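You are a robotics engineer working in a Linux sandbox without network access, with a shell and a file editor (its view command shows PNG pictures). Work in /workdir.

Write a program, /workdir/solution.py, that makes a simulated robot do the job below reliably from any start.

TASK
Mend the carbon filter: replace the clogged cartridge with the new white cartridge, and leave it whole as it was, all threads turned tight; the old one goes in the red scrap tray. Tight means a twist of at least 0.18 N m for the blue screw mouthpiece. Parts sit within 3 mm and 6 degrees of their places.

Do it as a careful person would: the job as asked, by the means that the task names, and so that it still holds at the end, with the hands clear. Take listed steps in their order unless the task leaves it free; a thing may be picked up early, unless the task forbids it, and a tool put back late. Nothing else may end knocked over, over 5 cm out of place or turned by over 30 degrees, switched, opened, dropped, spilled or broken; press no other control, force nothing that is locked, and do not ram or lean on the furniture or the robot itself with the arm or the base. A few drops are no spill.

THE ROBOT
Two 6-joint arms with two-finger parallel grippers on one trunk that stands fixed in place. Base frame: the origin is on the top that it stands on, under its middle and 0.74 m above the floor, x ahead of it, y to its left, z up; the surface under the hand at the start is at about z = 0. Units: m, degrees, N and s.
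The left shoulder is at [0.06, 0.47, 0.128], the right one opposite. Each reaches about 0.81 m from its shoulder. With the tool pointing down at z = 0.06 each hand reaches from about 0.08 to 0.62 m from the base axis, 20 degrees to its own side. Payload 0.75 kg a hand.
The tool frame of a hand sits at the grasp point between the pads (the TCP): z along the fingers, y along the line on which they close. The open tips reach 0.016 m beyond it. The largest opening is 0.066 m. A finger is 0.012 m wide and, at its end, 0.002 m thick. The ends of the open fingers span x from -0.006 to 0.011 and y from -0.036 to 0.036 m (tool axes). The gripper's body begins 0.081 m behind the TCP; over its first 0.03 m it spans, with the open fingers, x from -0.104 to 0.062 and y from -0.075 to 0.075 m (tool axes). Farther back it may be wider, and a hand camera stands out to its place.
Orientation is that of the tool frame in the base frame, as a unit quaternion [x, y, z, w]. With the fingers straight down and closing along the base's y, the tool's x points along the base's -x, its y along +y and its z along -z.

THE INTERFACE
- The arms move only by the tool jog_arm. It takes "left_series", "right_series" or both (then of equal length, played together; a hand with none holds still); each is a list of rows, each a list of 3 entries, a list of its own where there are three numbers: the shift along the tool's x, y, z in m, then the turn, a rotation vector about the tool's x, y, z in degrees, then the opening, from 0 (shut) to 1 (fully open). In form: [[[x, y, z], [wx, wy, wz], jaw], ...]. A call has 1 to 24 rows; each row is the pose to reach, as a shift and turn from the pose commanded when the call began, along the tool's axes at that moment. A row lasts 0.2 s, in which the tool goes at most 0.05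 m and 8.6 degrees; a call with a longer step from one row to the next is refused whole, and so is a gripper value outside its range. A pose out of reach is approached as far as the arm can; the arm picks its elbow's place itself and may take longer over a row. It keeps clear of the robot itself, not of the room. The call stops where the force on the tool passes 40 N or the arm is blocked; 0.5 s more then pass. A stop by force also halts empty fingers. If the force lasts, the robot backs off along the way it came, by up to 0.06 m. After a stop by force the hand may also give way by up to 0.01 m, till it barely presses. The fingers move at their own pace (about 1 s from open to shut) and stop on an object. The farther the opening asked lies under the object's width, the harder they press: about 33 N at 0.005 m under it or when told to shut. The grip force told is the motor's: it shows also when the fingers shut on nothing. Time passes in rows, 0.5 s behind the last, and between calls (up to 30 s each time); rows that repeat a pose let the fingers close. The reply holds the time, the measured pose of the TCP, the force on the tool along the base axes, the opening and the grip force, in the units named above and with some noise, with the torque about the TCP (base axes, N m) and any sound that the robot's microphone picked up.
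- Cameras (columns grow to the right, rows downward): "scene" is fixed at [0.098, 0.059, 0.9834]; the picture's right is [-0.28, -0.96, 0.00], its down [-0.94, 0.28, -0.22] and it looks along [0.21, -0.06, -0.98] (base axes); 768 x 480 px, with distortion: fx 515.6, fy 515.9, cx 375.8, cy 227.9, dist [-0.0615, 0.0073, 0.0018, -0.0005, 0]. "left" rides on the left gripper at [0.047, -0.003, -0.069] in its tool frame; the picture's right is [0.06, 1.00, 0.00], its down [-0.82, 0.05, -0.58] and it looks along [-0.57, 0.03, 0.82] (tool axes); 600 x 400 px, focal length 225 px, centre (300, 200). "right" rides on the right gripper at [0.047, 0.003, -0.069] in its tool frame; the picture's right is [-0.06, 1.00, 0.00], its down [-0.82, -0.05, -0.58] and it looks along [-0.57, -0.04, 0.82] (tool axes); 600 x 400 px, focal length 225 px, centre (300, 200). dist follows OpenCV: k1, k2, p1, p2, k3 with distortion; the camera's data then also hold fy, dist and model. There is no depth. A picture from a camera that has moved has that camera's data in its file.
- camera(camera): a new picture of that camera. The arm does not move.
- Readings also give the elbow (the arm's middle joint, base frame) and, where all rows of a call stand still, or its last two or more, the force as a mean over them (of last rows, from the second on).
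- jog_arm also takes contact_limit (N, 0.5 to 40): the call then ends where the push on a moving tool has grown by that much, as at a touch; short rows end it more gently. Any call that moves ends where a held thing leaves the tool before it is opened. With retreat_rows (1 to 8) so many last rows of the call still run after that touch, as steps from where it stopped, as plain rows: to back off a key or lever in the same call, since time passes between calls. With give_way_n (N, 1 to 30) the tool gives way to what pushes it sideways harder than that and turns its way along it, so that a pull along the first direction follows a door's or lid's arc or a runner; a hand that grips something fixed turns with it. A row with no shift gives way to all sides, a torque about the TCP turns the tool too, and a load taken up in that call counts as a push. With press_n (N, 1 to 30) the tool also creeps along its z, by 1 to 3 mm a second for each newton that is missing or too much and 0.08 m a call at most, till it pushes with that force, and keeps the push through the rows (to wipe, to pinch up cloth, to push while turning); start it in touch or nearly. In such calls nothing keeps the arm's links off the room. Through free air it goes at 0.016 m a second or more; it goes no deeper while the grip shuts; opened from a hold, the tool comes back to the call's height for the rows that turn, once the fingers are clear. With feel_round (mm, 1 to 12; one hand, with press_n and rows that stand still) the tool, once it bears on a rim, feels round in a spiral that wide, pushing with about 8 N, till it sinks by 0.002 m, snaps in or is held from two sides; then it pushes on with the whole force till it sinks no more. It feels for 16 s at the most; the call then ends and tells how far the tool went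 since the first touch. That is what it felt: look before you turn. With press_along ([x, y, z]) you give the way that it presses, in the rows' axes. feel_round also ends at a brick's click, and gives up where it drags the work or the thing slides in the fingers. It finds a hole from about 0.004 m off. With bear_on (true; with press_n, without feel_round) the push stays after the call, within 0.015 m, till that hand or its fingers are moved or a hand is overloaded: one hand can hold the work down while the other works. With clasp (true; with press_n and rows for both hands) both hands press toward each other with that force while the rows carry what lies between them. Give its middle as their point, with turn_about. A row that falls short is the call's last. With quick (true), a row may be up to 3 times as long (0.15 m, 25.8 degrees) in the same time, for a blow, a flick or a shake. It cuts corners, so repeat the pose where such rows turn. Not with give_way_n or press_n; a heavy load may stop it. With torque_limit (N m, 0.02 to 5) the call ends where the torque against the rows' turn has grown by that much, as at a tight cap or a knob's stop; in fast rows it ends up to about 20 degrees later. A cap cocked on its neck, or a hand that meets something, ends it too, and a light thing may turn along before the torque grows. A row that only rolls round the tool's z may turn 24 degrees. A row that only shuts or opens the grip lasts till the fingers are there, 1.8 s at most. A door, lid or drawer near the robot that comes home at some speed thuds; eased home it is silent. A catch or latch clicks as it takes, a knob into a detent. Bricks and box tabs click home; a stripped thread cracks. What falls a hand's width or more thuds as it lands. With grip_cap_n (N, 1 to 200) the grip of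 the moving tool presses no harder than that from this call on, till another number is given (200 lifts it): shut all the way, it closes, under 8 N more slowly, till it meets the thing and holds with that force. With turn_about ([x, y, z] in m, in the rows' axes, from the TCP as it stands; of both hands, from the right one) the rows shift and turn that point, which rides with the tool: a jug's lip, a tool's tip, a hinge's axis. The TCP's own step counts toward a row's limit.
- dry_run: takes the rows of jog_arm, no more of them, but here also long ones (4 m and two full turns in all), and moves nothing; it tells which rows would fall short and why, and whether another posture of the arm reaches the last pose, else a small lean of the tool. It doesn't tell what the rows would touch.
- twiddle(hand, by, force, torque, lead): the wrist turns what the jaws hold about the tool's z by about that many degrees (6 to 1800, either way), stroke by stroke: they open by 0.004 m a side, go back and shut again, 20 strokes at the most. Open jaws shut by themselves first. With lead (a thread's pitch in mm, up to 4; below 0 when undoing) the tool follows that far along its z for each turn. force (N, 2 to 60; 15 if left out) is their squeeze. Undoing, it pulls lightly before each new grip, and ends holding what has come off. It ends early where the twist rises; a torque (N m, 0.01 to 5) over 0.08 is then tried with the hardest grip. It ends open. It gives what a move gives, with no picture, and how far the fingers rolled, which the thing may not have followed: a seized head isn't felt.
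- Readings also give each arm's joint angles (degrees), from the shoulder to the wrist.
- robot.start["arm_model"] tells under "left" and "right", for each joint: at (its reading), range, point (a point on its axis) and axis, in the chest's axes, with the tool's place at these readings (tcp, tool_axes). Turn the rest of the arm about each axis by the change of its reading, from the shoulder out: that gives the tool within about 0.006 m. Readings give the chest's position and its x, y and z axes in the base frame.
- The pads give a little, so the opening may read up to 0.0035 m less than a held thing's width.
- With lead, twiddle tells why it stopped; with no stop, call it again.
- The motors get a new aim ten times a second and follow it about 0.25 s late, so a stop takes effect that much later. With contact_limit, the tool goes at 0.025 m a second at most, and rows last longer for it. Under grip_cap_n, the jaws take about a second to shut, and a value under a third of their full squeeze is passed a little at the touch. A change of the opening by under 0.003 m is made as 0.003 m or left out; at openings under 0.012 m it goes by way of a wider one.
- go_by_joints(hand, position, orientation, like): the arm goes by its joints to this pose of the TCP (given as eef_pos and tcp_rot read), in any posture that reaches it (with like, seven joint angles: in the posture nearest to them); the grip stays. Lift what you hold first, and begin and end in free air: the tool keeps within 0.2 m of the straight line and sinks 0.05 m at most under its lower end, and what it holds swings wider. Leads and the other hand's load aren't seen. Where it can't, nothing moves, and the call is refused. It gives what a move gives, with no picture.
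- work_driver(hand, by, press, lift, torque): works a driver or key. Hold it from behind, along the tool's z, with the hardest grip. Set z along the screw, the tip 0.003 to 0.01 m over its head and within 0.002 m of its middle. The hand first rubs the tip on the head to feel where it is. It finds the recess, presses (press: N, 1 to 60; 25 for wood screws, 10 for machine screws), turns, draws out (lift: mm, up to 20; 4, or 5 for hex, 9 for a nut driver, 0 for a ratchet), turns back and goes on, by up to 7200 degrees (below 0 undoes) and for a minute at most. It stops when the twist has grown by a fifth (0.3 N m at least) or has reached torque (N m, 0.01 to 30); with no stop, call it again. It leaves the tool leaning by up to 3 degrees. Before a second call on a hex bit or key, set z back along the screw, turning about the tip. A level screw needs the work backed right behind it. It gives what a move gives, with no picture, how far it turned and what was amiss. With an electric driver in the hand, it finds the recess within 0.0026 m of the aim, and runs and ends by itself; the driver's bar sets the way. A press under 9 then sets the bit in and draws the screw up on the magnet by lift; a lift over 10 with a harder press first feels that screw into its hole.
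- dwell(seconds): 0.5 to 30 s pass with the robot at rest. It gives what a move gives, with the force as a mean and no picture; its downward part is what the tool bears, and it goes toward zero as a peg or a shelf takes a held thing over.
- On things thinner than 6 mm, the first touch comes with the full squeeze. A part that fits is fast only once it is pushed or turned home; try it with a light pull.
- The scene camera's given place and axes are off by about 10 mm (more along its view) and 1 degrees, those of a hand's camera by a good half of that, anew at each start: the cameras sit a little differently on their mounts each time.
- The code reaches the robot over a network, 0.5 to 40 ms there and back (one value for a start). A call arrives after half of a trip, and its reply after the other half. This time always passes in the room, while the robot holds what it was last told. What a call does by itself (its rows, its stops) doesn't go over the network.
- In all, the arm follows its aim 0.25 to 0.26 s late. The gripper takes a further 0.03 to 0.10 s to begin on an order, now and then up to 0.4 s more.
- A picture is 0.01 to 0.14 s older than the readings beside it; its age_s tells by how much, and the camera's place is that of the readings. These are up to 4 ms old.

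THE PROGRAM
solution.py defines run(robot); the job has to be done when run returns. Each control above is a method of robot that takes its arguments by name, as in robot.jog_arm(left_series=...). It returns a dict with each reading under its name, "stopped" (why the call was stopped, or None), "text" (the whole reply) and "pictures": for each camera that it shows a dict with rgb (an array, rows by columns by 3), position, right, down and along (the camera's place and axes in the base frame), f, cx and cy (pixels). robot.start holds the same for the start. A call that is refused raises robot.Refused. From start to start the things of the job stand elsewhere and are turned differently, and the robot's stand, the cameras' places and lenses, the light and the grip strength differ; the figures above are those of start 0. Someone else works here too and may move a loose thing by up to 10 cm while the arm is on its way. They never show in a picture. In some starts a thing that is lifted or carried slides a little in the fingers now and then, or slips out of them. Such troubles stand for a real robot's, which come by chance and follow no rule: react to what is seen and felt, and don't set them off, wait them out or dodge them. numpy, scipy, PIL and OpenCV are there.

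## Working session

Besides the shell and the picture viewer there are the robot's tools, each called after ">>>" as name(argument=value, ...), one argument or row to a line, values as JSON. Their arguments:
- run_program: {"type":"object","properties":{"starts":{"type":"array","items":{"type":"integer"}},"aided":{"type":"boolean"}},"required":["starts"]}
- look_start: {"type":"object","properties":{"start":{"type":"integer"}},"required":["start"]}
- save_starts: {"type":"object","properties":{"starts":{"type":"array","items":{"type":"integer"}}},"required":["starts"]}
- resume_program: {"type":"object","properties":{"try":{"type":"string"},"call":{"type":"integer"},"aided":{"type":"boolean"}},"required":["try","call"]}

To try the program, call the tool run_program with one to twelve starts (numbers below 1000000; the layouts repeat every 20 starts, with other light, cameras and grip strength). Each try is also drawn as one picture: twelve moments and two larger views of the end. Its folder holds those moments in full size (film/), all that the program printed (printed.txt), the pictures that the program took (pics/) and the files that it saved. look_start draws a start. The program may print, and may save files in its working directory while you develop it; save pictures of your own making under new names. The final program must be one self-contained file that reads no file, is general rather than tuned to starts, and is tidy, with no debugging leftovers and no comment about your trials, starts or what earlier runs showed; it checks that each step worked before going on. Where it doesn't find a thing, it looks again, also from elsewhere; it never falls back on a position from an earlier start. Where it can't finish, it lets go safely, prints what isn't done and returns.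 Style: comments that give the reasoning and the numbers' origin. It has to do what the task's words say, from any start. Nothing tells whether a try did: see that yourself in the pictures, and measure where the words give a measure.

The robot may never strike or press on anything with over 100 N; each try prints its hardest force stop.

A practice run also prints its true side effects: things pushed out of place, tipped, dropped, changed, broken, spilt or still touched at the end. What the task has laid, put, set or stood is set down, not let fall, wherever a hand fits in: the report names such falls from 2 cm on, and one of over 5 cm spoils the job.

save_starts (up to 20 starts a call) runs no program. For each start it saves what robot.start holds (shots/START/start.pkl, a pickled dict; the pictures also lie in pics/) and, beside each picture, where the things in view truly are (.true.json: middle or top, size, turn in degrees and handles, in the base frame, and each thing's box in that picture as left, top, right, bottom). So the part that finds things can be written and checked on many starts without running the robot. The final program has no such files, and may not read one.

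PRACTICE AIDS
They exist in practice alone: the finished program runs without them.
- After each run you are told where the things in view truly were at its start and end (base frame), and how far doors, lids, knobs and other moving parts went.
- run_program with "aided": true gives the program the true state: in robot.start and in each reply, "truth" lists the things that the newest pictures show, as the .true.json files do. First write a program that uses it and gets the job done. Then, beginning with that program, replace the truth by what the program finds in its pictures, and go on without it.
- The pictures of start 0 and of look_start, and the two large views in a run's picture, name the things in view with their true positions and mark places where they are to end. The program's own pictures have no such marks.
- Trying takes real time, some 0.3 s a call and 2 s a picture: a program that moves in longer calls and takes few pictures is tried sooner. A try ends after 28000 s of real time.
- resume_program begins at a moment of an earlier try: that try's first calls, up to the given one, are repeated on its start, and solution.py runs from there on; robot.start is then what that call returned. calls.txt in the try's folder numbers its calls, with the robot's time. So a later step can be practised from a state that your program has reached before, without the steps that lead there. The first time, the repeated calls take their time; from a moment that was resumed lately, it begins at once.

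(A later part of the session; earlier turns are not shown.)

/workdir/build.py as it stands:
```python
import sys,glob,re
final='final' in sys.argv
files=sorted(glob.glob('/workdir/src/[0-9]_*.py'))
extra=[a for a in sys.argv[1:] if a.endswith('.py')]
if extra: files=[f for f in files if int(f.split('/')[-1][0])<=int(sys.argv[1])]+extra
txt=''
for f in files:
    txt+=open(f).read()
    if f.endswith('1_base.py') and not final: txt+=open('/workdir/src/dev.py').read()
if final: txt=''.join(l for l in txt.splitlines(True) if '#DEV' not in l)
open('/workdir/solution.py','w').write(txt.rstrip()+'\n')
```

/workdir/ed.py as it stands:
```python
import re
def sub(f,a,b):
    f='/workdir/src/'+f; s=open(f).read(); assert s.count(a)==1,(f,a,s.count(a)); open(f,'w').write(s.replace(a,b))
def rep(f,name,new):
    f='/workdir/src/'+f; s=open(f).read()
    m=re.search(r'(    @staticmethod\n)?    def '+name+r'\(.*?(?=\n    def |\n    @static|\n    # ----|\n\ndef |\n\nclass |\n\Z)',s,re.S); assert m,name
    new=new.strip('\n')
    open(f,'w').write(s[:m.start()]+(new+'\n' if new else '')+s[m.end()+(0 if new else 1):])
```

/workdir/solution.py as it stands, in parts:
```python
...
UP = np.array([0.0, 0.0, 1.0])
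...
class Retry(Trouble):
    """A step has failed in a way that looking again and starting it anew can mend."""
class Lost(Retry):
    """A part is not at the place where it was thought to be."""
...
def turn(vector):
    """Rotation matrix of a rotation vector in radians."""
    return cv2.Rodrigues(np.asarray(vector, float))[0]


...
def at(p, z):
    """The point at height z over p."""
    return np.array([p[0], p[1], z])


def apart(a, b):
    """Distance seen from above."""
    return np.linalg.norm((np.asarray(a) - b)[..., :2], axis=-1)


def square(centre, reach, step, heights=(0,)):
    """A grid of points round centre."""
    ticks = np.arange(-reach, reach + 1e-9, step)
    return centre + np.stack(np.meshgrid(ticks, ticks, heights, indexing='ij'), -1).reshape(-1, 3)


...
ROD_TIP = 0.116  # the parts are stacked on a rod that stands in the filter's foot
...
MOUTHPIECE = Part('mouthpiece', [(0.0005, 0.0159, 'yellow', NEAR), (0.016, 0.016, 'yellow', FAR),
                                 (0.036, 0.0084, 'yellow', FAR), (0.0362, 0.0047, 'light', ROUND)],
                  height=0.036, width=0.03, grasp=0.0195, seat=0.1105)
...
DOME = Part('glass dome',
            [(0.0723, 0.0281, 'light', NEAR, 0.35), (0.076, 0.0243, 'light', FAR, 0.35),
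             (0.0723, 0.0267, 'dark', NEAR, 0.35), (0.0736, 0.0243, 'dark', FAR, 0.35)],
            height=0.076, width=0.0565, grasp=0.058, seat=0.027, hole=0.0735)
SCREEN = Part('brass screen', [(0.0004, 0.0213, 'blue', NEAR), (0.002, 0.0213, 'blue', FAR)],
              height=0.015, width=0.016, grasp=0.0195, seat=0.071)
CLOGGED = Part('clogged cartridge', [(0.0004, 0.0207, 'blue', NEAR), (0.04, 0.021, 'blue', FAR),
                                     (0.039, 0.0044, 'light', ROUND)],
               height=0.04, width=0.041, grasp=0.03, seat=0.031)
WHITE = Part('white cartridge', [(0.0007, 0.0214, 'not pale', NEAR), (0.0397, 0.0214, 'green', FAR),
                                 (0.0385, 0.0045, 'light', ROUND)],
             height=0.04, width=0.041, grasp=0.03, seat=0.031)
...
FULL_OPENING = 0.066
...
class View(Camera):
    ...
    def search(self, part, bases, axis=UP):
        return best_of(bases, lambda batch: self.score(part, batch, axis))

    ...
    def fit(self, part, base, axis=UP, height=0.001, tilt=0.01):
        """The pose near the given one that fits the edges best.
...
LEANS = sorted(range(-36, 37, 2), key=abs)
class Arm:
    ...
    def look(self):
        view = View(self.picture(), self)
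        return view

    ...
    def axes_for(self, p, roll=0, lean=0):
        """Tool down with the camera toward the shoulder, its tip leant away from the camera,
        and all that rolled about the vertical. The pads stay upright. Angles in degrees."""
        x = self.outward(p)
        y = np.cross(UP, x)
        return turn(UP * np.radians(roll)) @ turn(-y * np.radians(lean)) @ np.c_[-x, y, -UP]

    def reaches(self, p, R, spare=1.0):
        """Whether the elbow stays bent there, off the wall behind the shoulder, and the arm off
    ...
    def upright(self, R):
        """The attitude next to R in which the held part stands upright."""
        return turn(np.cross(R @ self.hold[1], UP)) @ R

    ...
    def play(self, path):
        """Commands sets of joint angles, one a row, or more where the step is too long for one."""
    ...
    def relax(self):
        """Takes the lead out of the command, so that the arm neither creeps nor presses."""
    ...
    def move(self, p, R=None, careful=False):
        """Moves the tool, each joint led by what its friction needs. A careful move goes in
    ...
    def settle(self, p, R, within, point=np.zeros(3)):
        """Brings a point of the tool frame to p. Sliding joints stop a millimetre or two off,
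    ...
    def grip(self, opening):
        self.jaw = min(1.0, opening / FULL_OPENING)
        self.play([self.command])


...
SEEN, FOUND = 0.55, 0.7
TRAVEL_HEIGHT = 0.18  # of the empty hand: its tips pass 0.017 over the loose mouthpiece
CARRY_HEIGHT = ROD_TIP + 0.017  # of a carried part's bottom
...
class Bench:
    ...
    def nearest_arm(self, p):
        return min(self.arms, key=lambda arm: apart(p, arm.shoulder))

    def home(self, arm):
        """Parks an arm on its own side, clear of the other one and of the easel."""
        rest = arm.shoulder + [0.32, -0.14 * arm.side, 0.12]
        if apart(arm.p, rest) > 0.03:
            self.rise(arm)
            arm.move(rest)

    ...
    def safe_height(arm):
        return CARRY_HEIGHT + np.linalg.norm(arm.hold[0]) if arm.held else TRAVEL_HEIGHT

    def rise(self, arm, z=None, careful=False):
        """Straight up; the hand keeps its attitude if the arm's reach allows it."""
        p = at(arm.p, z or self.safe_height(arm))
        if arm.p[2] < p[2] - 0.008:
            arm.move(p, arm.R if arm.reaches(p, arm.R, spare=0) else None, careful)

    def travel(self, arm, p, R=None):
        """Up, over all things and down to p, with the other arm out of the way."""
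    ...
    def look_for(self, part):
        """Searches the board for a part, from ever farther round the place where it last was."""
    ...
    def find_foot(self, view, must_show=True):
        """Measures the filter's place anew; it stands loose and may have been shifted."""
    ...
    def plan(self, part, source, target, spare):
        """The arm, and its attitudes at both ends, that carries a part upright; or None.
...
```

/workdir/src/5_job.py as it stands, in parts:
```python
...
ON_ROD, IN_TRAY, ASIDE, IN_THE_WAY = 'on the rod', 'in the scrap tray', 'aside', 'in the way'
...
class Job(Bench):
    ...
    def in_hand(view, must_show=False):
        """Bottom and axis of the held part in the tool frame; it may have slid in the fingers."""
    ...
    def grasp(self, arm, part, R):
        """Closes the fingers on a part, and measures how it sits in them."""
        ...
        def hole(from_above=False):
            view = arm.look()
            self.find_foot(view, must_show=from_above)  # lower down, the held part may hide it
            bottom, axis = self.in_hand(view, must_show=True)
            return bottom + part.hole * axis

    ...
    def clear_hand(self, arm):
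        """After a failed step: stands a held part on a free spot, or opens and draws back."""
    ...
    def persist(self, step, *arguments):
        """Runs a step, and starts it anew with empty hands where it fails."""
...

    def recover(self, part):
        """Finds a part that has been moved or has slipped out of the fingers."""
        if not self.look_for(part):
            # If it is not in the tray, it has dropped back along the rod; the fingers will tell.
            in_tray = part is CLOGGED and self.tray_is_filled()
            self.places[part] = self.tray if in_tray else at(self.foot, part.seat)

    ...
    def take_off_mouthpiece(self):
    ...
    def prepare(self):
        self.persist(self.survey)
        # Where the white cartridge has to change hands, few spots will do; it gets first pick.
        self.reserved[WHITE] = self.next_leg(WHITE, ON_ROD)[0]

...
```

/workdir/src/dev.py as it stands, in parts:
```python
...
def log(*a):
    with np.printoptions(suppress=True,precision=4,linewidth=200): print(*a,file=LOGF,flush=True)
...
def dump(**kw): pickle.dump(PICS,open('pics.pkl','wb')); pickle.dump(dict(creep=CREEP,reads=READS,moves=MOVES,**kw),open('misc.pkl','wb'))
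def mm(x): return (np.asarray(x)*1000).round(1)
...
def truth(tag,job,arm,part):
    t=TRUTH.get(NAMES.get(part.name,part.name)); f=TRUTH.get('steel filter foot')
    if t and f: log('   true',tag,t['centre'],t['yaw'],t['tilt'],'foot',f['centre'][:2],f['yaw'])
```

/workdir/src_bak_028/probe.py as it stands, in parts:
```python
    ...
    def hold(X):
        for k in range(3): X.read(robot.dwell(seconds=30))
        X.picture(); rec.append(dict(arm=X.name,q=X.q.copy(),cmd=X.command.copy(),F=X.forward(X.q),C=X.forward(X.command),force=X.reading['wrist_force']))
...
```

```bash
cd /workdir && ls runs/037_start210/pics/*.png | tail -62 | xargs -n1 basename | tr '\n' ' '; cat mont.py; sed -n 380,493p runs/037_start210/calls.txt | grep -n camera | tr '\n' ';'
```

```text
298_left.png 307_left.png 326_left.png 328_left.png 332_left.png 335_left.png 344_left.png 348_left.png 354_left.png 359_left.png 366_left.png 377_left.png 385_left.png 391_left.png 404_left.png 407_left.png 411_left.png 433_left.png 436_left.png 439_left.png 442_left.png 447_right.png 451_right.png 456_left.png 459_left.png 462_left.png 467_right.png 471_right.png 479_left.png 481_left.png 491_left.png 494_left.png 498_left.png 501_left.png 505_left.png 527_left.png 530_left.png 533_left.png 536_left.png 541_right.png 544_right.png 549_left.png 552_left.png 556_left.png 561_right.png 564_right.png 572_left.png 574_left.png 577_left.png 581_left.png 603_left.png 605_left.png 608_left.png 611_left.png 634_left.png 636_left.png 639_left.png 642_left.png 646_left.png 668_left.png 670_left.png 673_left.png import sys, cv2, numpy as np
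def mont(ims, out, cols=2, scale=1.0):
    h=max(i.shape[0] for i in ims); w=max(i.shape[1] for i in ims)
    ims=[cv2.copyMakeBorder(i,0,h-i.shape[0],0,w-i.shape[1],cv2.BORDER_CONSTANT) for i in ims]
    while len(ims)%cols: ims.append(np.zeros_like(ims[0]))
    m=np.vstack([np.hstack(ims[r:r+cols]) for r in range(0,len(ims),cols)])
    if scale!=1: m=cv2.resize(m,None,fx=scale,fy=scale,interpolation=cv2.INTER_CUBIC if scale>1 else cv2.INTER_AREA)
    cv2.imwrite(out,m)
if __name__=='__main__':
    out,cols,scale=sys.argv[1],int(sys.argv[2]),float(sys.argv[3])
    ims=[]
    for f in sys.argv[4:]:
        im=cv2.imread(f); cv2.putText(im,f.split('/')[-1][:-4],(4,14),0,0.5,(0,255,255),1); ims.append(im)
    mont(ims,out,cols,scale)
10:389 560.3 s camera;13:392 563.7 s camera;16:395 566.9 s camera;19:398 570.3 s camera;24:403 579.5 s camera;27:406 583.0 s camera;32:411 590.2 s camera;35:414 594.1 s camera;38:417 599.0 s camera;43:422 609.9 s camera;46:425 614.0 s camera;54:433 625.2 s camera;56:435 626.0 s camera;66:445 636.9 s camera;69:448 644.9 s camera;72:451 652.9 s camera;75:454 661.0 s camera;79:458 664.2 s camera;100:479 688.1 s camera;103:482 691.5 s camera;106:485 694.7 s camera;109:488 698.1 s camera;114:493 707.3 s camera;
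```

```bash
cd /workdir && P=runs/037_start210/pics; python3 mont.py v/m.png 3 0.85 $P/354_left.png $P/359_left.png $P/366_left.png $P/377_left.png $P/385_left.png $P/391_left.png $P/404_left.png $P/407_left.png $P/411_left.png $P/433_left.png $P/479_left.png $P/505_left.png
```

```text
(no output)
```

View /workdir/v/m.png

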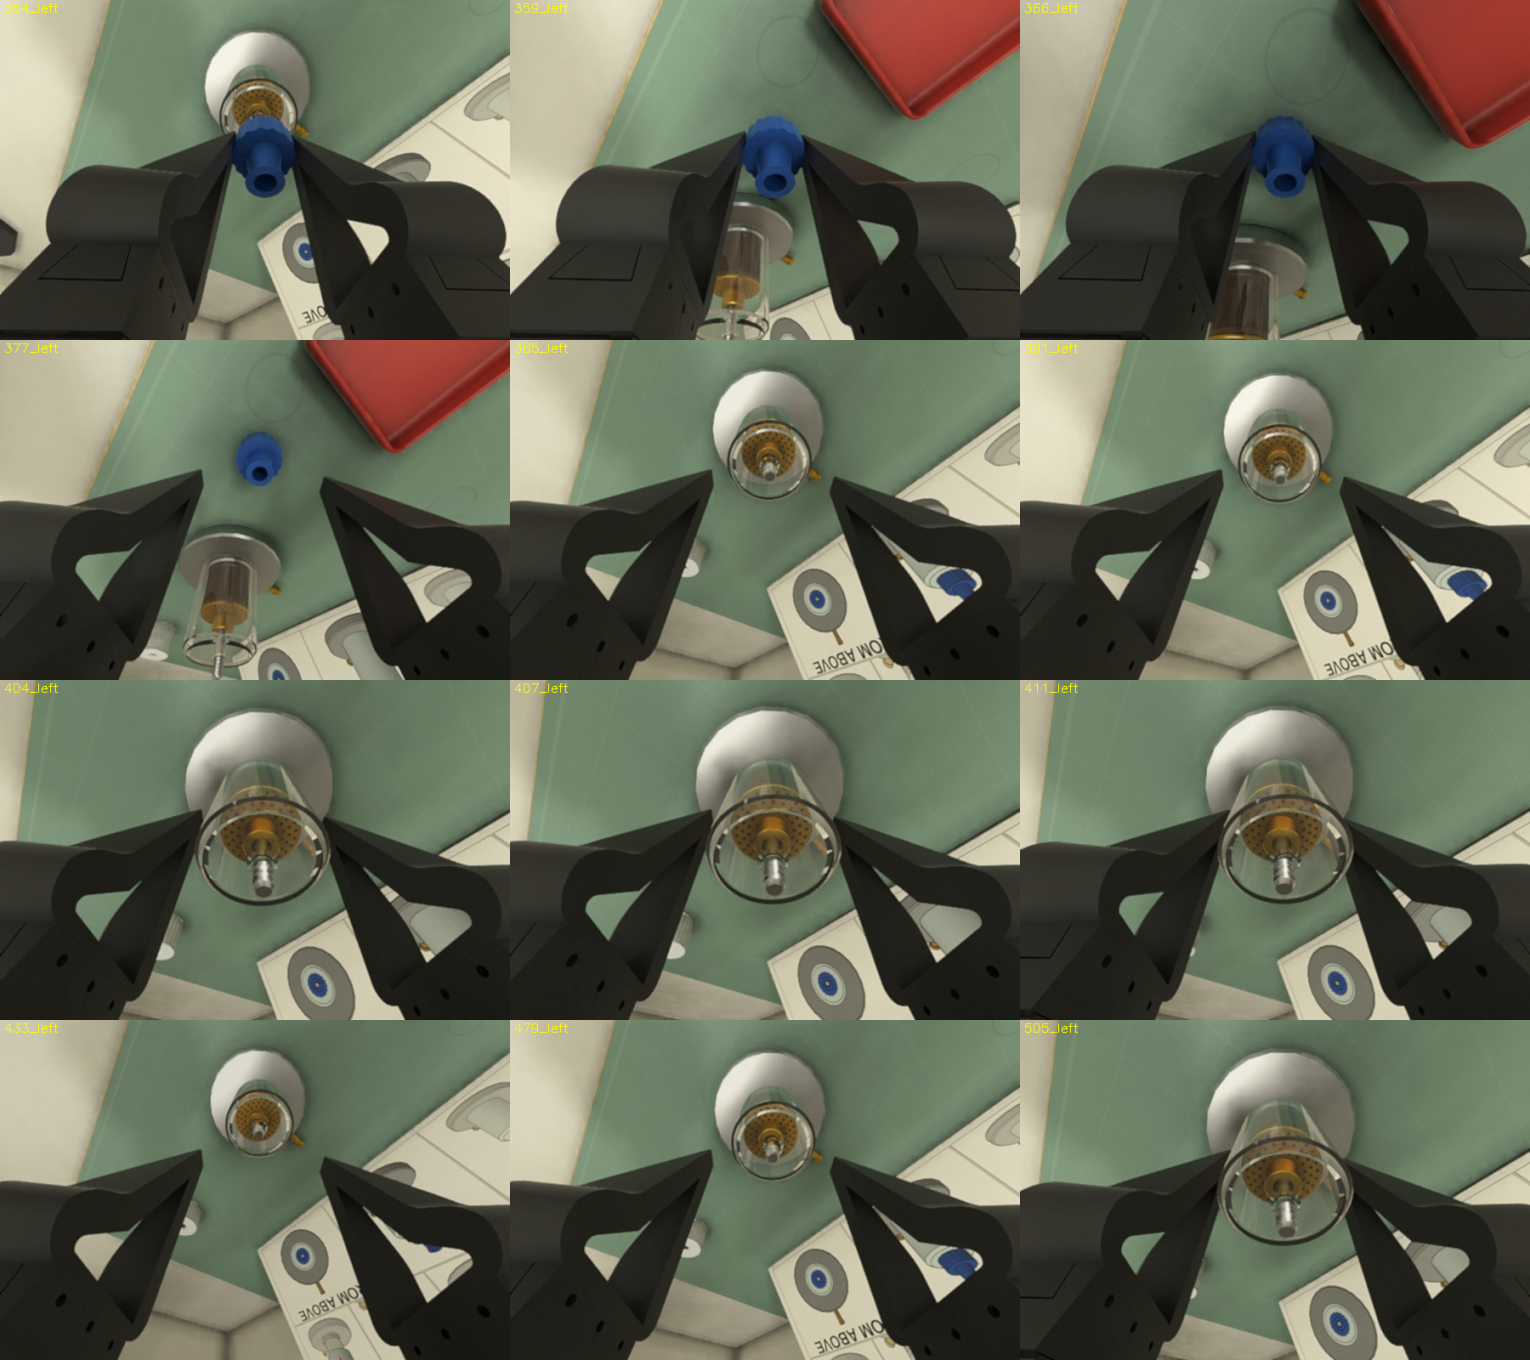

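```bash
cd /workdir && P=runs/037_start210/pics; python3 mont.py v/m.png 2 1.2 $P/527_left.png $P/530_left.png $P/533_left.png $P/572_left.png $P/581_left.png $P/673_left.png; sed -n 410,480p runs/037_start210/calls.txt | tr '\n' ';'; ls runs/037_start210; cat runs/037_start210/printed.txt
```

```text
410 590.2 s jog_arm;411 590.2 s camera;412 593.0 s jog_arm;413 594.1 s jog_arm;414 594.1 s camera;415 597.9 s jog_arm;416 599.0 s jog_arm;417 599.0 s camera;418 604.6 s jog_arm;419 605.7 s jog_arm;420 608.8 s jog_arm;421 609.9 s jog_arm;422 609.9 s camera;423 612.9 s jog_arm;424 614.0 s jog_arm;425 614.0 s camera;426 615.5 s jog_arm;427 617.6 s jog_arm;428 618.7 s jog_arm;429 621.8 s jog_arm;430 623.0 s jog_arm;431 624.1 s jog_arm;432 625.2 s jog_arm;433 625.2 s camera;434 626.0 s jog_arm;435 626.0 s camera;436 626.7 s jog_arm;437 628.0 s jog_arm;438 629.3 s jog_arm;439 630.7 s jog_arm;440 632.0 s jog_arm;441 633.3 s jog_arm;442 634.6 s jog_arm;443 635.7 s jog_arm;444 636.9 s jog_arm;445 636.9 s camera;446 637.6 s jog_arm;447 644.9 s dwell;448 644.9 s camera;449 645.6 s jog_arm;450 652.9 s dwell;451 652.9 s camera;452 653.7 s jog_arm;453 661.0 s dwell;454 661.0 s camera;455 661.7 s jog_arm;456 663.1 s jog_arm;457 664.2 s jog_arm;458 664.2 s camera;459 665.6 s jog_arm;460 666.9 s jog_arm;461 668.3 s jog_arm;462 669.6 s jog_arm;463 670.9 s jog_arm;464 672.2 s jog_arm;465 673.5 s jog_arm;466 675.5 s jog_arm;467 676.6 s jog_arm;468 677.6 s jog_arm;469 678.9 s jog_arm;470 680.2 s jog_arm;471 681.1 s jog_arm;472 682.2 s jog_arm;473 683.5 s jog_arm;474 684.7 s jog_arm;475 685.4 s jog_arm;476 686.1 s jog_arm;477 687.0 s jog_arm;478 688.1 s jog_arm;479 688.1 s camera;480 690.4 s jog_arm;calls.txt
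film
film.png
pics
printed.txt
solution.py
Starting a step anew: the glass dome is not in the fingers.
Starting a step anew: the glass dome is not in the fingers.
Starting a step anew: the fingers do not get round the glass dome.
Starting a step anew: the fingers do not get round the glass dome.
Starting a step anew: the fingers do not get round the glass dome.
Starting a step anew: the fingers do not get round the glass dome.
Stopped: after 6 tries the fingers do not get round the glass dome. Not done: put the glass dome aside; put the brass screen aside; put the clogged cartridge in the scrap tray; put the white cartridge on the rod; put the brass screen on the rod; put the glass dome on the rod; screw the mouthpiece on tight.
```

View /workdir/v/m.png

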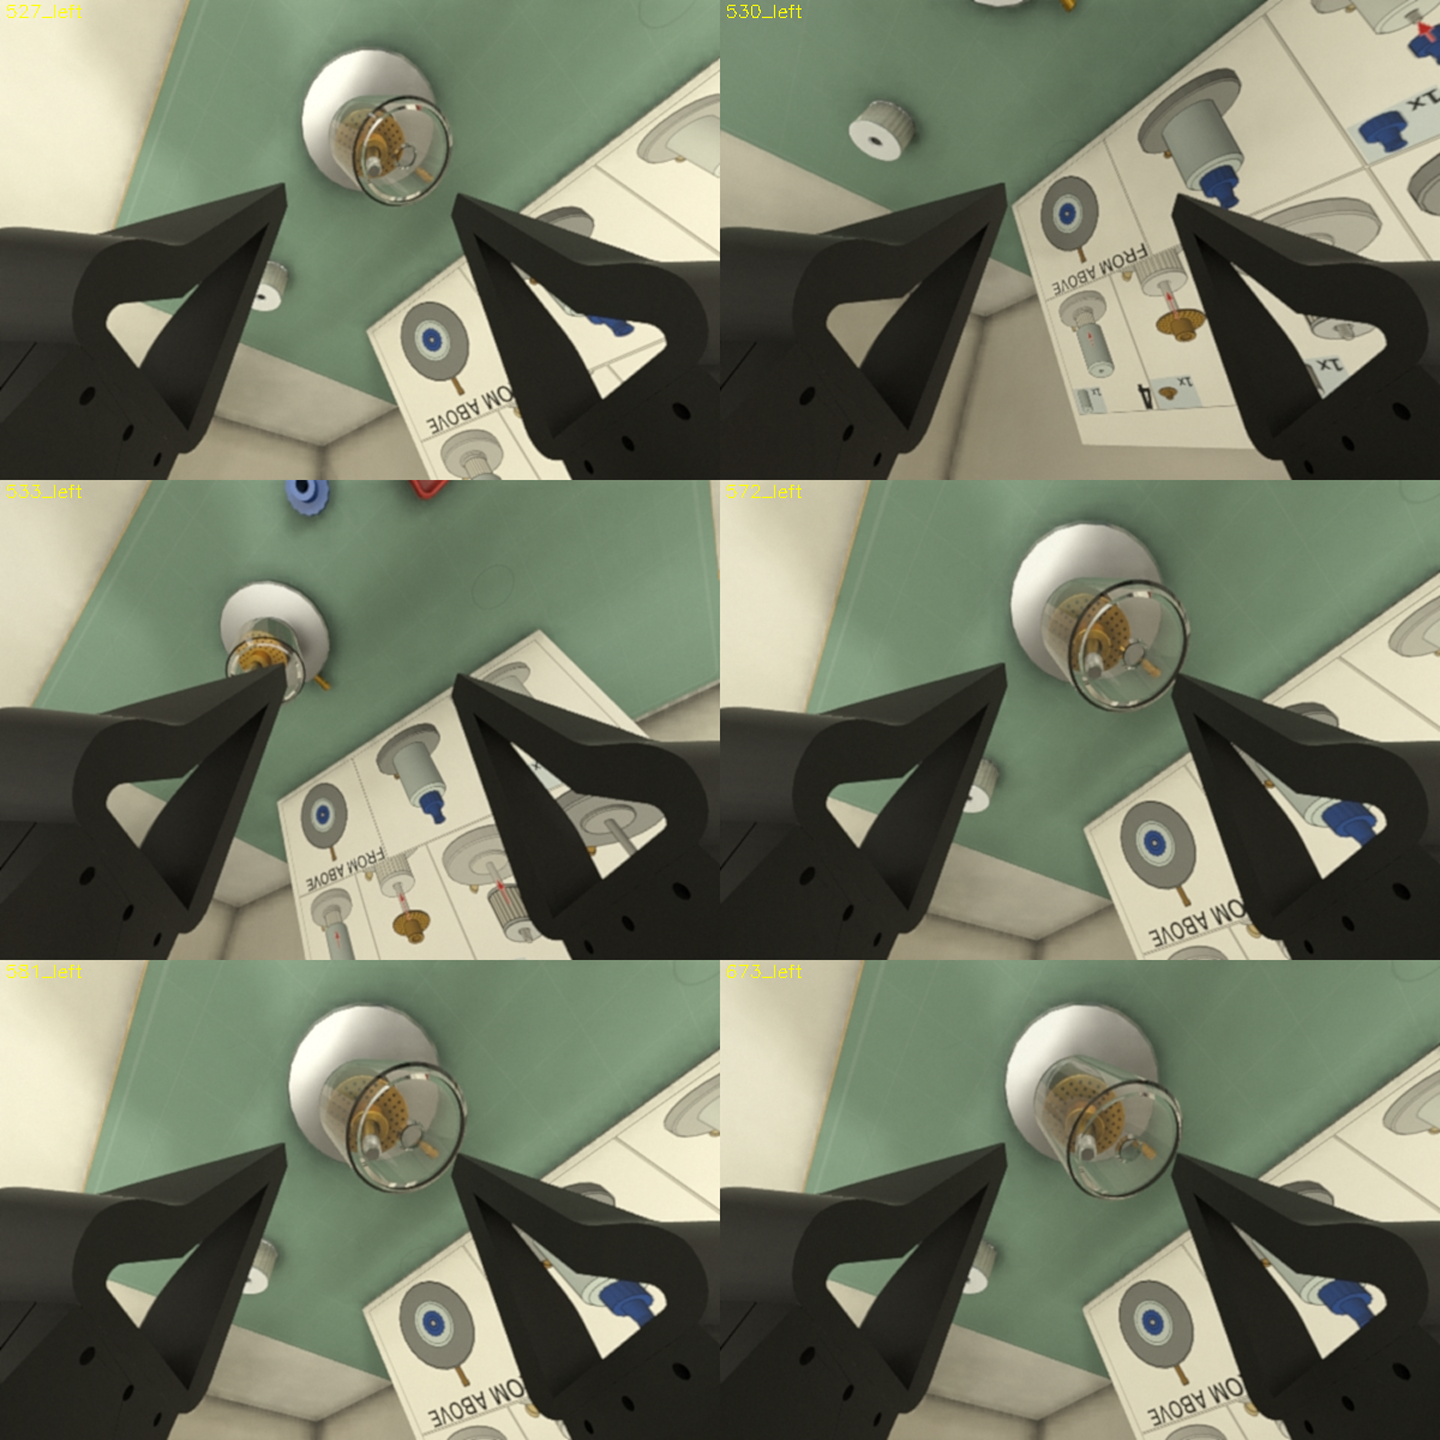

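```bash
cd /workdir; grep -c "" runs/03[3-7]*/printed.txt | wc -l; grep -h "Starting a step anew" runs/0[2-3]*/printed.txt | sort | uniq -c | sort -rn; grep -l "not in the fingers" runs/*/printed.txt; grep -c SLID runs/03[3-6]*/printed.txt | grep -v ":0"; grep -H SLID runs/03[3-6]*/printed.txt | cut -c1-170
```

```text
54
     29 Starting a step anew: a place is out of reach of the right arm.
      7 Starting a step anew: the white cartridge is not where it was.
      5 Starting a step anew: the filter is not to be seen.
      5 Starting a step anew: the brass screen is not where it was.
      4 Starting a step anew: the glass dome is not in the fingers.
      4 Starting a step anew: the fingers do not get round the glass dome.
      3 Starting a step anew: the mouthpiece turns hard.
      3 Starting a step anew: the glass dome is not where it was.
      3 Starting a step anew: the brass screen is not in the fingers.
      1 Starting a step anew: the mouthpiece is not where it was.
      1 Starting a step anew: the mouthpiece is not tight yet.
      1 Starting a step anew: the left arm was stopped: stopped in row 12 (left hand): the held thing left the tool; the commanded pose is now the measured one.
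      1 Starting a step anew: the glass dome has slid to the fingertips.
      1 Starting a step anew: the glass dome does not go down.
      1 Starting a step anew: the fingers do not get round the clogged cartridge.
      1 Starting a step anew: the fingers do not get round the brass screen.
      1 Starting a step anew: the filter has been moved.
      1 Starting a step anew: the clogged cartridge does not go down.
      1 Starting a step anew: the brass screen does not go down.
      1 Starting a step anew: a move of the right arm was refused: row 1 steps farther than a row can; nothing moved.
      1 Starting a step anew: a move of the left arm was refused: row 1 steps farther than a row can; nothing moved.
runs/027_start4/printed.txt
runs/033_start45/printed.txt
runs/035_start104/printed.txt
runs/035_start130/printed.txt
runs/037_start210/printed.txt
```

```bash
cd /workdir && cat src/dev.py; cat rep.py; cat t35.py; sed -n 345,392p runs/037_start210/calls.txt | tr '\n' ';'
```

```text
import pickle,sys
LOGF=open('log.txt','w'); PICS=[]; CREEP=[]; READS=[]; MOVES=[]; TRUTH={}
def log(*a):
    with np.printoptions(suppress=True,precision=4,linewidth=200): print(*a,file=LOGF,flush=True)
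def keep(arm,reply):
    f=sys._getframe(2); tag=f.f_code.co_name+'<'+f.f_back.f_code.co_name
    T={t['name']:t for t in reply.get('truth',[])}; TRUTH.update(T)
    PICS.append(dict(tag=tag,arm=arm.name,pic=reply['pictures'][arm.name],tcp=arm.p,tR=arm.R,q=arm.q,errors=arm.errors.copy(),mount=(arm.mount.p,arm.mount.R,arm.mount.lens),truth=T,all=dict(TRUTH),width=arm.opening,held=arm.held.name if arm.held else None,time=arm.reply['time']))
def dump(**kw): pickle.dump(PICS,open('pics.pkl','wb')); pickle.dump(dict(creep=CREEP,reads=READS,moves=MOVES,**kw),open('misc.pkl','wb'))
def mm(x): return (np.asarray(x)*1000).round(1)
NAMES={'mouthpiece':'blue screw mouthpiece','glass dome':'glass filter dome','brass screen':'brass filter screen'}
def truth(tag,job,arm,part):
    t=TRUTH.get(NAMES.get(part.name,part.name)); f=TRUTH.get('steel filter foot')
    if t and f: log('   true',tag,t['centre'],t['yaw'],t['tilt'],'foot',f['centre'][:2],f['yaw'])
import sys,glob,re,numpy as np
np.set_printoptions(suppress=True,precision=1,linewidth=200)
def nums(s): return np.array([float(x) for x in re.findall(r'-?\d+\.?\d*(?:e-?\d+)?',s)])
S=[];E=[];F=[];H={};Lo=[];Pl=[]
for d in sorted(glob.glob(f'runs/{sys.argv[1]}*'),key=lambda d:int(d.split('start')[1])):
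    try: T=open(d+'/log.txt').read().splitlines()
    except: continue
    ent=[nums(l[l.index('['):]) for l in T if l.startswith('  entered')]
    tw=[l[9:] for l in T if l.startswith('  twists')]
    st=[nums(l) for l in T if l.startswith('  settle')]; S+=st; E+=ent
    F+=[nums(l) for l in T if l.startswith('  foot')]; Lo+=[nums(l[l.index('['):]) for l in T if l.startswith('  lower')]; Pl+=[nums(l[l.index('['):]) for l in T if l.startswith('  place')]
    print(d[5:],'legs',sum(l.startswith('BRING') for l in T),'creeps',int(sum(s[0] for s in st)),'entered',np.array([e[2] for e in ent]),*tw,*[l.strip() for l in T if l.startswith('  filled')])
    lf=[l for l in T if l.startswith('look_for')]
    for i,l in enumerate(T):
        if l.startswith('look_for') and i+1<len(T) and T[i+1].startswith('look_for'): continue
        if l.startswith(('RETRY','look_for','TOPPLE','CAUGHT')) or 'SLID' in l or (l.startswith('STOP') and 'left the tool' not in l): print('      ',re.sub(r' +',' ',l.replace('array',''))[:170])
for n,A in (('entered',E),('foot',F),('lower',Lo),('place',Pl)):
    if A:
        A=np.array([a[:4] if n in('foot','place') else a[:3] for a in A]); print(n,len(A),'xy 50/90/100',np.percentile(np.hypot(A[:,0],A[:,1]),[50,90,100]),'z',np.percentile(A[:,2],[0,10,50,90,100]),'q',np.percentile(A[:,-1]*100,[0,5,50]) if A.shape[1]>3 else '')
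S=np.array(S); print('settle n',np.percentile(S[:,0],[50,90,100]),'angle',np.percentile(S[:,7],[50,90,100]))
from h import *
import types,time
src=open('src/5_job.py').read()
class Bench: pass
SEEN,FOUND=0.55,0.7
LOG=[]
def log(*a): LOG.append(a)
def mm(x): return (np.asarray(x)*1000).round(1)
exec(src)
NAMES={'mouthpiece':'blue screw mouthpiece','glass dome':'glass filter dome','brass screen':'brass filter screen'}
PP={p.name:p for p in PARTS.values()}
n=0;t0=time.time()
for pat in sys.argv[1:]:
  for d,P in load(pat+'*'):
    hold=None
    for i,p in enumerate(P):
        if not p['held']: continue
        part=PP[p['held']]; v=V(p); v.arm.held=part; t=p['truth'].get(NAMES.get(part.name,part.name))
        if p['tag'].startswith('grasp'):
            z=min((BOARD,part.seat),key=lambda z:abs(p['tcp'][2]-part.grasp-z)); base=at(p['tcp'],z)
            s=v.find(part,square(base,0.005,0.001,(-0.002,0,0.002))); hold=p['tR'].T@((s.base if s.quality>SEEN else base)-p['tcp']),p['tR'].T@UP
            z0=(t['centre'][2]-p['tcp'][2]) if t else None; h0=(p['tR']@(hold[0]+hold[1]*part.height/2))[2]; continue
        v.arm.hold=hold; b,a=Job.in_hand(v); hold=v.arm.hold; n+=1
        L=LOG[-1]
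        if L[4] or L[2]<=0.3:
            print(d,i,p['tag'],*L[1:],'| dz est',mm((p['tR']@(b+a*part.height/2))[2]-h0),'true',mm(t['centre'][2]-p['tcp'][2]-z0) if t and z0 is not None else None,'tilt est',np.degrees(np.arccos((p['tR']@a)[2])).round(),'true',t and t['tilt'],flush=True)
print(n,time.time()-t0)
345 508.6 s jog_arm;346 509.7 s jog_arm;347 510.6 s jog_arm;348 511.7 s jog_arm;349 511.7 s camera;350 512.5 s jog_arm;351 513.8 s jog_arm;352 515.1 s jog_arm;353 516.4 s jog_arm;354 517.7 s jog_arm;355 519.0 s jog_arm;356 520.4 s jog_arm;357 521.5 s jog_arm;358 522.6 s jog_arm;359 523.5 s jog_arm;360 524.6 s jog_arm;361 524.6 s camera;362 525.4 s jog_arm;363 532.7 s dwell;364 532.7 s camera;365 533.4 s jog_arm;366 535.0 s jog_arm;367 536.2 s jog_arm;368 536.2 s camera;369 537.6 s jog_arm;370 538.9 s jog_arm;371 540.2 s jog_arm;372 541.5 s jog_arm;373 543.5 s jog_arm;374 544.6 s jog_arm;375 545.6 s jog_arm;376 546.9 s jog_arm;377 548.2 s jog_arm;378 549.5 s jog_arm;379 550.9 s jog_arm;380 552.2 s jog_arm;381 553.3 s jog_arm;382 554.4 s jog_arm;383 555.7 s jog_arm;384 556.8 s jog_arm;385 557.6 s jog_arm;386 558.3 s jog_arm;387 559.2 s jog_arm;388 560.3 s jog_arm;389 560.3 s camera;390 562.6 s jog_arm;391 563.7 s jog_arm;392 563.7 s camera;
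```

```bash
cd /workdir && for d in 027_start4 033_start45 035_start104 035_start130; do echo == $d; cat runs/$d/printed.txt | head -12; grep -n -B8 -A3 "not in the fingers" runs/$d/log.txt | cut -c1-190 | head -50; done; grep -H SLID runs/03[3-6]*/log.txt | cut -c1-150
```

```text
== 027_start4
Starting a step anew: the brass screen is not in the fingers.
The filter is mended.
98-  place glass dome [ 0.9 -1.4 -0.5] 1.0
99-BRING brass screen aside right [ 0.3038 -0.0497  0.071 ] [0.2045 0.0304 0.011 ] t 421.0 lean 4.0 roll [np.float64(-0.0), np.float64(-60.0)]
100-  foot [0.6 0.7 0. ] 0.85 61
101-  settle 0 [0.1 0.5 1.2] [0.3 0.9 1. ] 0.42
102-  foot [0.3 0.4 0. ] 0.73 40
103-  settle 0 [0.8 0.6 0. ] [0.7 0.6 0. ] 0.32
104-  held brass screen 0.0158 0.83 [-0.6 -0.6  0.3] [-0.7 -0.7 19.6]
105-STOP right stopped in row 9 (right hand): the held thing left the tool; the commanded pose is now the measured one False [0.2051 0.0296 0.1518]
106:RETRY the brass screen is not in the fingers 457.5 [0.2051 0.0296 0.1518]
107-look_for brass screen [ 0.3046 -0.0486  0.18  ] [0.2035 0.0303 0.0124] 1.0
108-BRING clogged cartridge in the scrap tray left [ 0.3046 -0.0486  0.031 ] [0.2658 0.1894 0.015 ] t 75.0 lean 10.0 roll [np.float64(-0.0), np.float64(0.0)]
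109-  foot [ 0.5 -0.9  0. ] 0.8 53
== 033_start45
Starting a step anew: the glass dome is not in the fingers.
The white cartridge missed the rod.
Starting a step anew: a place is out of reach of the right arm.
Starting a step anew: the glass dome is not in the fingers.
The filter is mended.
107-  lower mouthpiece [ 0.9 -0.5  0.4]
108-  place mouthpiece [ 1.5 -0.5  0. ] 0.86
109-BRING glass dome aside left [0.3003 0.0551 0.027 ] [0.3207 0.1818 0.011 ] t 555.0 lean 0.0 roll [np.float64(-0.0), np.float64(0.0)]
110-  foot [-0.1 -0.   0. ] 0.61 44
111-  settle 1 [-1.1  2.1  0.3] [-0.9  1.1  1.5] 0.26
112-  settle 1 [-0.9  0.9 -0.4] [-0.5  0.5 -0.1] 0.25
113-  held glass dome 0.0557 0.9 [-0.   0.   0.2] [ 0.5 -0.5 58.3]
114-STOP left stopped in row 4 (left hand): the held thing left the tool; the commanded pose is now the measured one False [0.2997 0.0556 0.1383]
115:RETRY the glass dome is not in the fingers [(603.2, array([0.2997, 0.0556, 0.1383])), (70.5, array([ 0.3767, -0.3239,  0.2545]))]
116-look_for glass dome [0.2997 0.0556 0.18  ] [0.4422 0.0062 0.0111] 0.22
117-look_for glass dome [0.3997 0.0556 0.22  ] [ 0.4749 -0.0465  0.01  ] 0.28
118-look_for glass dome [0.3306 0.1508 0.22  ] [0.4712 0.0814 0.0128] 0.3
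--
229-BRING glass dome on the rod left [0.3206 0.1823 0.011 ] [0.3002 0.0565 0.027 ] t 1358.9 lean 0.0 roll [np.float64(0.0), np.float64(0.0)]
230-  place glass dome [-0.3  0.  -0.4] 1.0
231-  settle 0 [ 0.1  0.1 -1.3] [ 0.1  0.1 -1.4] 0.19
232-  place glass dome [-0.2  0.  -0.4] 0.94
233-  settle 9 [ 0.9  2.5 -0.8] [ 0.3  0.7 -0.6] 0.2
234-  held glass dome 0.0557 0.91 [-0.3 -0.5 -0.4] [-0.  -0.5 58.6]
235-  hand glass dome 0.9 0.9  [-0.2  0.1  0. ] [ 0.1 -0.   0. ]
236-STOP left stopped in row 5 (left hand): the held thing left the tool; the commanded pose is now the measured one False [0.3191 0.1872 0.191 ]
237:RETRY the glass dome is not in the fingers [(1838.2, array([0.3191, 0.1872, 0.191 ])), (1734.6, array([ 0.3771, -0.3305,  0.2473]))]
238-look_for glass dome [0.3191 0.1872 0.18  ] [0.3273 0.2003 0.0109] 0.94
239-BRING glass dome on the rod left [0.3273 0.2003 0.011 ] [0.3002 0.0565 0.027 ] t 1846.2 lean 0.0 roll [np.float64(-0.0), np.float64(0.0)]
240-  place glass dome [ 0.1  0.  -0.3] 1.0
== 035_start104
Starting a step anew: the brass screen is not in the fingers.
Starting a step anew: the brass screen is not where it was.
Starting a step anew: the filter has been moved.
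Starting a step anew: a place is out of reach of the right arm.
Starting a step anew: a place is out of reach of the right arm.
Starting a step anew: a place is out of reach of the right arm.
Starting a step anew: a place is out of reach of the right arm.
Starting a step anew: a place is out of reach of the right arm.
Not done: after 6 tries a place is out of reach of the right arm.
Starting a step anew: a place is out of reach of the right arm.
Starting a step anew: a place is out of reach of the right arm.
Starting a step anew: a place is out of reach of the right arm.
155-BRING brass screen on the rod right [ 0.3642 -0.1597  0.011 ] [ 0.3043 -0.0497  0.071 ] t 1029.0 lean 0.0 roll [np.float64(-0.0), np.float64(0.0)]
156-  place brass screen [ 0.   0.  -0.7] 1.0
157-  settle 4 [ 1.5 -1.3  0.4] [ 1.3  0.4 -0.5] 0.64
158-  place brass screen [-0.1  0.1 -0.6] 0.97
159-  settle 4 [0.6 2.6 1.1] [-0.4  0.4  0.1] 0.55
160-  held brass screen 0.0162 1.0 [ 0.  -0.1 -0.3] [ 0.2 -0.1 19.4]
161-  hand brass screen 1.0 1.0  [-0.1  0.1 -0.2] [-0.7 -0.2  0. ]
162-STOP right stopped in row 5 (right hand): the held thing left the tool; the commanded pose is now the measured one False [ 0.3616 -0.1628  0.1503]
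163:RETRY the brass screen is not in the fingers [(875.9, array([0.3785, 0.3294, 0.2483])), (1124.9, array([ 0.3616, -0.1628,  0.1503]))]
164-look_for brass screen [ 0.3616 -0.1628  0.18  ] [ 0.3576 -0.1595  0.0104] 1.0
165-BRING brass screen on the rod right [ 0.3576 -0.1595  0.011 ] [ 0.3043 -0.0497  0.071 ] t 1138.9 lean 0.0 roll [np.float64(-0.0), np.float64(0.0)]
166-  place brass screen [-11.  -5.   0.] 0.0
== 035_start130
Starting a step anew: the brass screen is not in the fingers.
Starting a step anew: the white cartridge is not where it was.
The filter is mended.
120-  lower glass dome [-2.6 -0.3 -0. ]
121-  place glass dome [-2.4 -0.2  0.1] 1.0
122-BRING brass screen aside left [0.3539 0.0536 0.071 ] [0.4742 0.0927 0.011 ] t 733.0 lean 0.0 roll [np.float64(-0.0), np.float64(-30.0)]
123-  foot [ 0.  -0.3  0. ] 0.74 53
124-  settle 0 [ 0.2 -0.2  1.5] [ 0.2 -0.2  1.5] 0.68
125-  settle 3 [-0.5 -2.7  0. ] [ 0.3 -0.9  0.6] 0.49
126-  held brass screen 0.0156 0.85 [ 0.6 -0.4  0. ] [-0.3  0.9 18.9]
127-STOP left stopped in row 4 (left hand): the held thing left the tool; the commanded pose is now the measured one False [0.3536 0.054  0.1076]
128:RETRY the brass screen is not in the fingers [(783.7, array([0.3536, 0.054 , 0.1076])), (75.3, array([ 0.3762, -0.3329,  0.2494]))]
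129-look_for brass screen [0.3536 0.054  0.18  ] [0.4253 0.0702 0.011 ] 0.18
130-look_for brass screen [0.4536 0.054  0.22  ] [ 0.3973 -0.1601  0.011 ] 0.0
131-look_for brass screen [0.3845 0.1491 0.22  ] [0.4227 0.033  0.0111] 0.19
runs/033_start45/log.txt:  hand white cartridge 0.19 0.65 SLID [-4.4 -0.1  7.3] [ 5.4  0.  -0.6]
runs/033_start45/log.txt:  hand white cartridge 0.56 0.69 SLID [ 3.4  0.3 -2.3] [-2.4 -0.4  0.2]
runs/033_start46/log.txt:  hand white cartridge 0.56 0.7 SLID [-1.1 -0.1  6.1] [-2.4 -0.   0. ]
runs/034_start103/log.txt:  hand white cartridge 0.56 0.69 SLID [-2.9 -0.3  2.1] [ 2.1  0.4 -0.3]
runs/034_start119/log.txt:  hand brass screen 0.74 1.0 SLID [ 0.6 -0.1  6.6] [-1.1 -0.4  0.2]
runs/035_start110/log.txt:  hand glass dome 0.13 0.68 SLID [-14.6   0.5  12.4] [12.2  0.1  1.3]
runs/035_start110/log.txt:  hand white cartridge 0.31 0.78 SLID [0.5 0.6 4.2] [-0.3 -1.4  0. ]
runs/035_start120/log.txt:  hand clogged cartridge 0.0 0.64 SLID [ 0.1  0.5 11.8] [-0.6 -1.   0. ]
runs/035_start130/log.txt:  hand brass screen 0.7 0.95 SLID [0.3 0.1 3.7] [-3.6  0.   0.1]
runs/036_start107/log.txt:  hand brass screen 0.23 0.92 SLID [ 1.  -0.1  6.3] [-0.3 -0.2  0.1]
runs/036_start110/log.txt:  hand clogged cartridge 0.01 0.63 SLID [-0.4 -0.4 12.2] [-1.2  0.6  0. ]
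runs/036_start141/log.txt:  hand glass dome 0.46 0.89 SLID [ 0.7 -0.4  2.6] [-1.4  0.4  0. ]
runs/036_start143/log.txt:  hand white cartridge 0.55 0.67 SLID [-3.1 -0.2  2.2] [ 1.9  0.1 -0.3]
runs/036_start146/log.txt:  hand white cartridge 0.26 0.86 SLID [ 2.8 -0.2  6.9] [-7.3  0.1  0.4]
runs/036_start146/log.txt:  hand white cartridge 0.21 0.7 SLID [-2.1  0.2  7.1] [-0.3 -0.2  0. ]
runs/036_start154/log.txt:  hand glass dome 0.13 0.94 SLID [ 0.2 -0.4 16.6] [-0.3  0.2  0. ]
runs/036_start155/log.txt:  hand glass dome 0.27 0.94 SLID [1.6 0.4 3.8] [-2.3 -0.6  0. ]
runs/036_start155/log.txt:  hand glass dome 0.35 0.94 SLID [ 1.5 -0.1  3.5] [-1.6  0.1  0.1]
```

```bash
cd /workdir && cat h.py; cat runs/037_start210/pics/527_left.json; free -g; nproc
```

```text
import pickle,glob,numpy as np,cv2,sys
from mont import mont
np.set_printoptions(suppress=True,precision=2,linewidth=200)
for f in ['1_base','1_kit','2_view']: exec(open(f'/workdir/src/{f}.py').read())
class FA:
    def __init__(s,p): s.mount=Camera(*p['mount']); s.q=p['q']; s.opening=p['width']; s.errors=None; s.P=(p['tcp'],p['tR'])
    def true_pose(s,q,e): return s.P
def V(p): return View(p['pic'],FA(p))
def load(pat):
    for f in sorted(glob.glob(f'/workdir/runs/{pat}/pics.pkl')): yield f.split('/')[-2],pickle.load(open(f,'rb'))
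def draw(v,part,s,half=None,size=300,txt=''):
    m=v.pixels(s.base+s.axis*part.height/2); d=np.linalg.norm(s.base+s.axis*part.height/2-v.p)
    h=int((half or max(.03,.6*max(part.width,part.height)))/d*260); k=size/(2*h)
    im=cv2.resize(cv2.getRectSubPix(np.clip(v.rgb*1.3,0,255).astype(np.uint8)[...,::-1].copy(),(2*h,2*h),tuple(map(float,m))),(size,size),interpolation=cv2.INTER_CUBIC)
    T=lambda e:tuple(((e-m)*k+size/2-.5).round().astype(int))
    for ring,E in zip(part.rings,s.edges):
        uv,nn,ok=v.outline(ring,s.base,s.axis,72)
        for e in uv[ok]: cv2.circle(im,T(e),0,(0,255,255),-1)
        for e in E: cv2.circle(im,T(e),1,(0,0,255),-1)
    cv2.putText(im,txt+' %.2f'%s.quality,(3,12),0,.42,(255,255,255)); return im
def grid(c,r,step,z=(0,)):
    g=np.arange(-r,r+1e-9,step); return np.array([[x,y,h] for x in g for y in g for h in z])+c
PARTS=dict(zip(('blue screw mouthpiece','glass filter dome','brass filter screen','clogged cartridge','white cartridge'),(MOUTHPIECE,DOME,SCREEN,CLOGGED,WHITE)))
{"position": [0.3261, 0.0907, 0.2455], "right": [0.7898, 0.612, -0.0415], "down": [0.5251, -0.6396, 0.5614], "along": [0.3171, -0.4652, -0.8265], "f": 225.4, "cx": 300.0, "cy": 200.0, "age_s": 0.028}               total        used        free      shared  buff/cache   available
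Mem:               3           0           3           0           0           3
Swap:              0           0           0
2
```

```bash
cd /workdir && cp solution.py final_037.py && python3 - <<'E'
from ed import sub
sub('5_job.py','''    def recover(self, part):
        """Finds a part that has been moved or has slipped out of the fingers."""
        if not self.look_for(part):
''','''    def see_dome(self, view):
        """Looks for the dome on its seat, and hanging cocked on a tip that has missed its hole.
        The stack inside lets it tilt by about 14 degrees."""
        def hanging(tilt):
            R = turn(np.radians(tilt))
            bases = at(self.foot, ROD_TIP) + square(-UP * DOME.hole, 0.021, 0.0015) @ R.T
            return view.fit(DOME, view.search(DOME, bases, R[:, 2]), R[:, 2], height=0.002, tilt=3)

        self.find_foot(view)
        seated = view.fit(DOME, at(self.foot, DOME.seat))
        return max([seated, *map(hanging, square(0, 14, 7))], key=lambda seen: seen.quality)

    def recover_dome(self):
        """Says whether the dome has dropped over the rod. If it hangs cocked there, the hand
        takes it tilted as it is, straightens it and stands it aside."""
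        arm = self.nearest_arm(self.foot)
        self.travel(arm, at(self.foot, TRAVEL_HEIGHT))
        seen = self.see_dome(arm.look())
        log('  dome', mm(seen.base - self.foot), np.degrees(seen.axis[:2]).round(1), round(seen.quality, 2))  #DEV
        truth('dome', self, arm, DOME)  #DEV
        if seen.quality < SEEN or seen.base[2] < DOME.seat + 0.007:
            self.places[DOME] = at(self.foot, DOME.seat)
            return seen.quality >= SEEN
        tilt, top = turn(np.cross(UP, seen.axis)), at(self.foot, CARRY_HEIGHT + DOME.grasp)
        hover = seen.base + (DOME.height + 0.03) * seen.axis
        for lean in LEANS:
            R = arm.axes_for(self.foot, 0, lean)
            if arm.reaches(hover, tilt @ R) and arm.reaches(top, R):
                break
        arm.settle(hover, tilt @ R, within=0.0015)
        seen = self.see_dome(arm.look())
        log('  dome', mm(seen.base - self.foot), np.degrees(seen.axis[:2]).round(1), round(seen.quality, 2))  #DEV
        if not arm.move(seen.base + DOME.grasp * seen.axis, tilt @ R, careful=True):
            raise Retry('the fingers do not get round the cocked dome')
        arm.grip(0)
        arm.held = DOME
        arm.hold = arm.R.T @ (seen.base - arm.p), arm.R.T @ seen.axis
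        arm.relax()
        self.in_hand(arm.look())
        R = arm.upright(R)
        arm.move(at(self.foot, seen.base[2] + 0.008) - R @ arm.hold[0], R, careful=True)
        self.clear_hand(arm)
        return True

    def recover(self, part):
        """Finds a part that has been moved or has slipped out of the fingers."""
        if part is DOME and apart(self.places[part], self.foot) < 0.04 and self.recover_dome():
            return
        if not self.look_for(part):
''')
E
cat > src/test_drop.py <<'E'


class Test(Job):
    drop=None
    rng=np.random.default_rng()
    def release(self,arm,tag):
        part=arm.held
        arm.jaw=min(1,(part.width+0.005)/FULL_OPENING); arm.held=None
        arm.play([arm.command]*3)
        arm.look(); log('DROPPED',tag,part.name,arm.p); truth('dropped',self,arm,part)
        self.drop=None
        raise Lost(part,arm.p,'in the fingers')
    def lift(self,arm,R):
        if self.drop=='cock':
            a=self.rng.uniform(0,2*np.pi); d=self.rng.uniform(0.003,0.0045)
            arm.move(arm.p+UP*0.025,R,careful=True)
            arm.move(arm.p+UP*self.rng.uniform(0.005,0.04)+d*np.array([np.cos(a),np.sin(a),0]),R,careful=True)
            self.release(arm,'cock')
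        super().lift(arm,R)
    def set_down(self,arm,base,R):
        if self.drop=='carry':
            self.travel(arm,at(base,self.safe_height(arm)),arm.upright(R) if arm.reaches(at(base,self.safe_height(arm)),arm.upright(R)) else None)
            self.release(arm,'carry')
        super().set_down(arm,base,R)

def run(robot):
    job=Test(robot)
    try:
        job.prepare(); job.take_off_mouthpiece()
        for k in range(2):
            if k: job.persist(job.bring,DOME,ON_ROD)
            job.drop='cock'; job.persist(job.bring,DOME,ASIDE)
        for part in (SCREEN,CLOGGED):
            job.drop='carry'; job.persist(job.bring,part,ASIDE)
        for part in (WHITE,MOUTHPIECE,DOME):
            arm,here,there=job.plan(part,job.places[part],job.places[part],1) or job.plan(part,job.places[part],job.places[part],0.5)
            try:
                job.grasp(arm,part,here); job.lift(arm,here); job.rise(arm); job.release(arm,'rise')
            except Retry as why:
                job.clear_hand(arm); log('FOUND',part.name,job.look_for(part))
    except Trouble as why: print(why)
    finally: dump()
    for arm in job.arms: job.clear_hand(arm); job.home(arm)
E
python3 build.py 5 src/test_drop.py && python3 -m py_compile solution.py
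```

```text
(no output)
```

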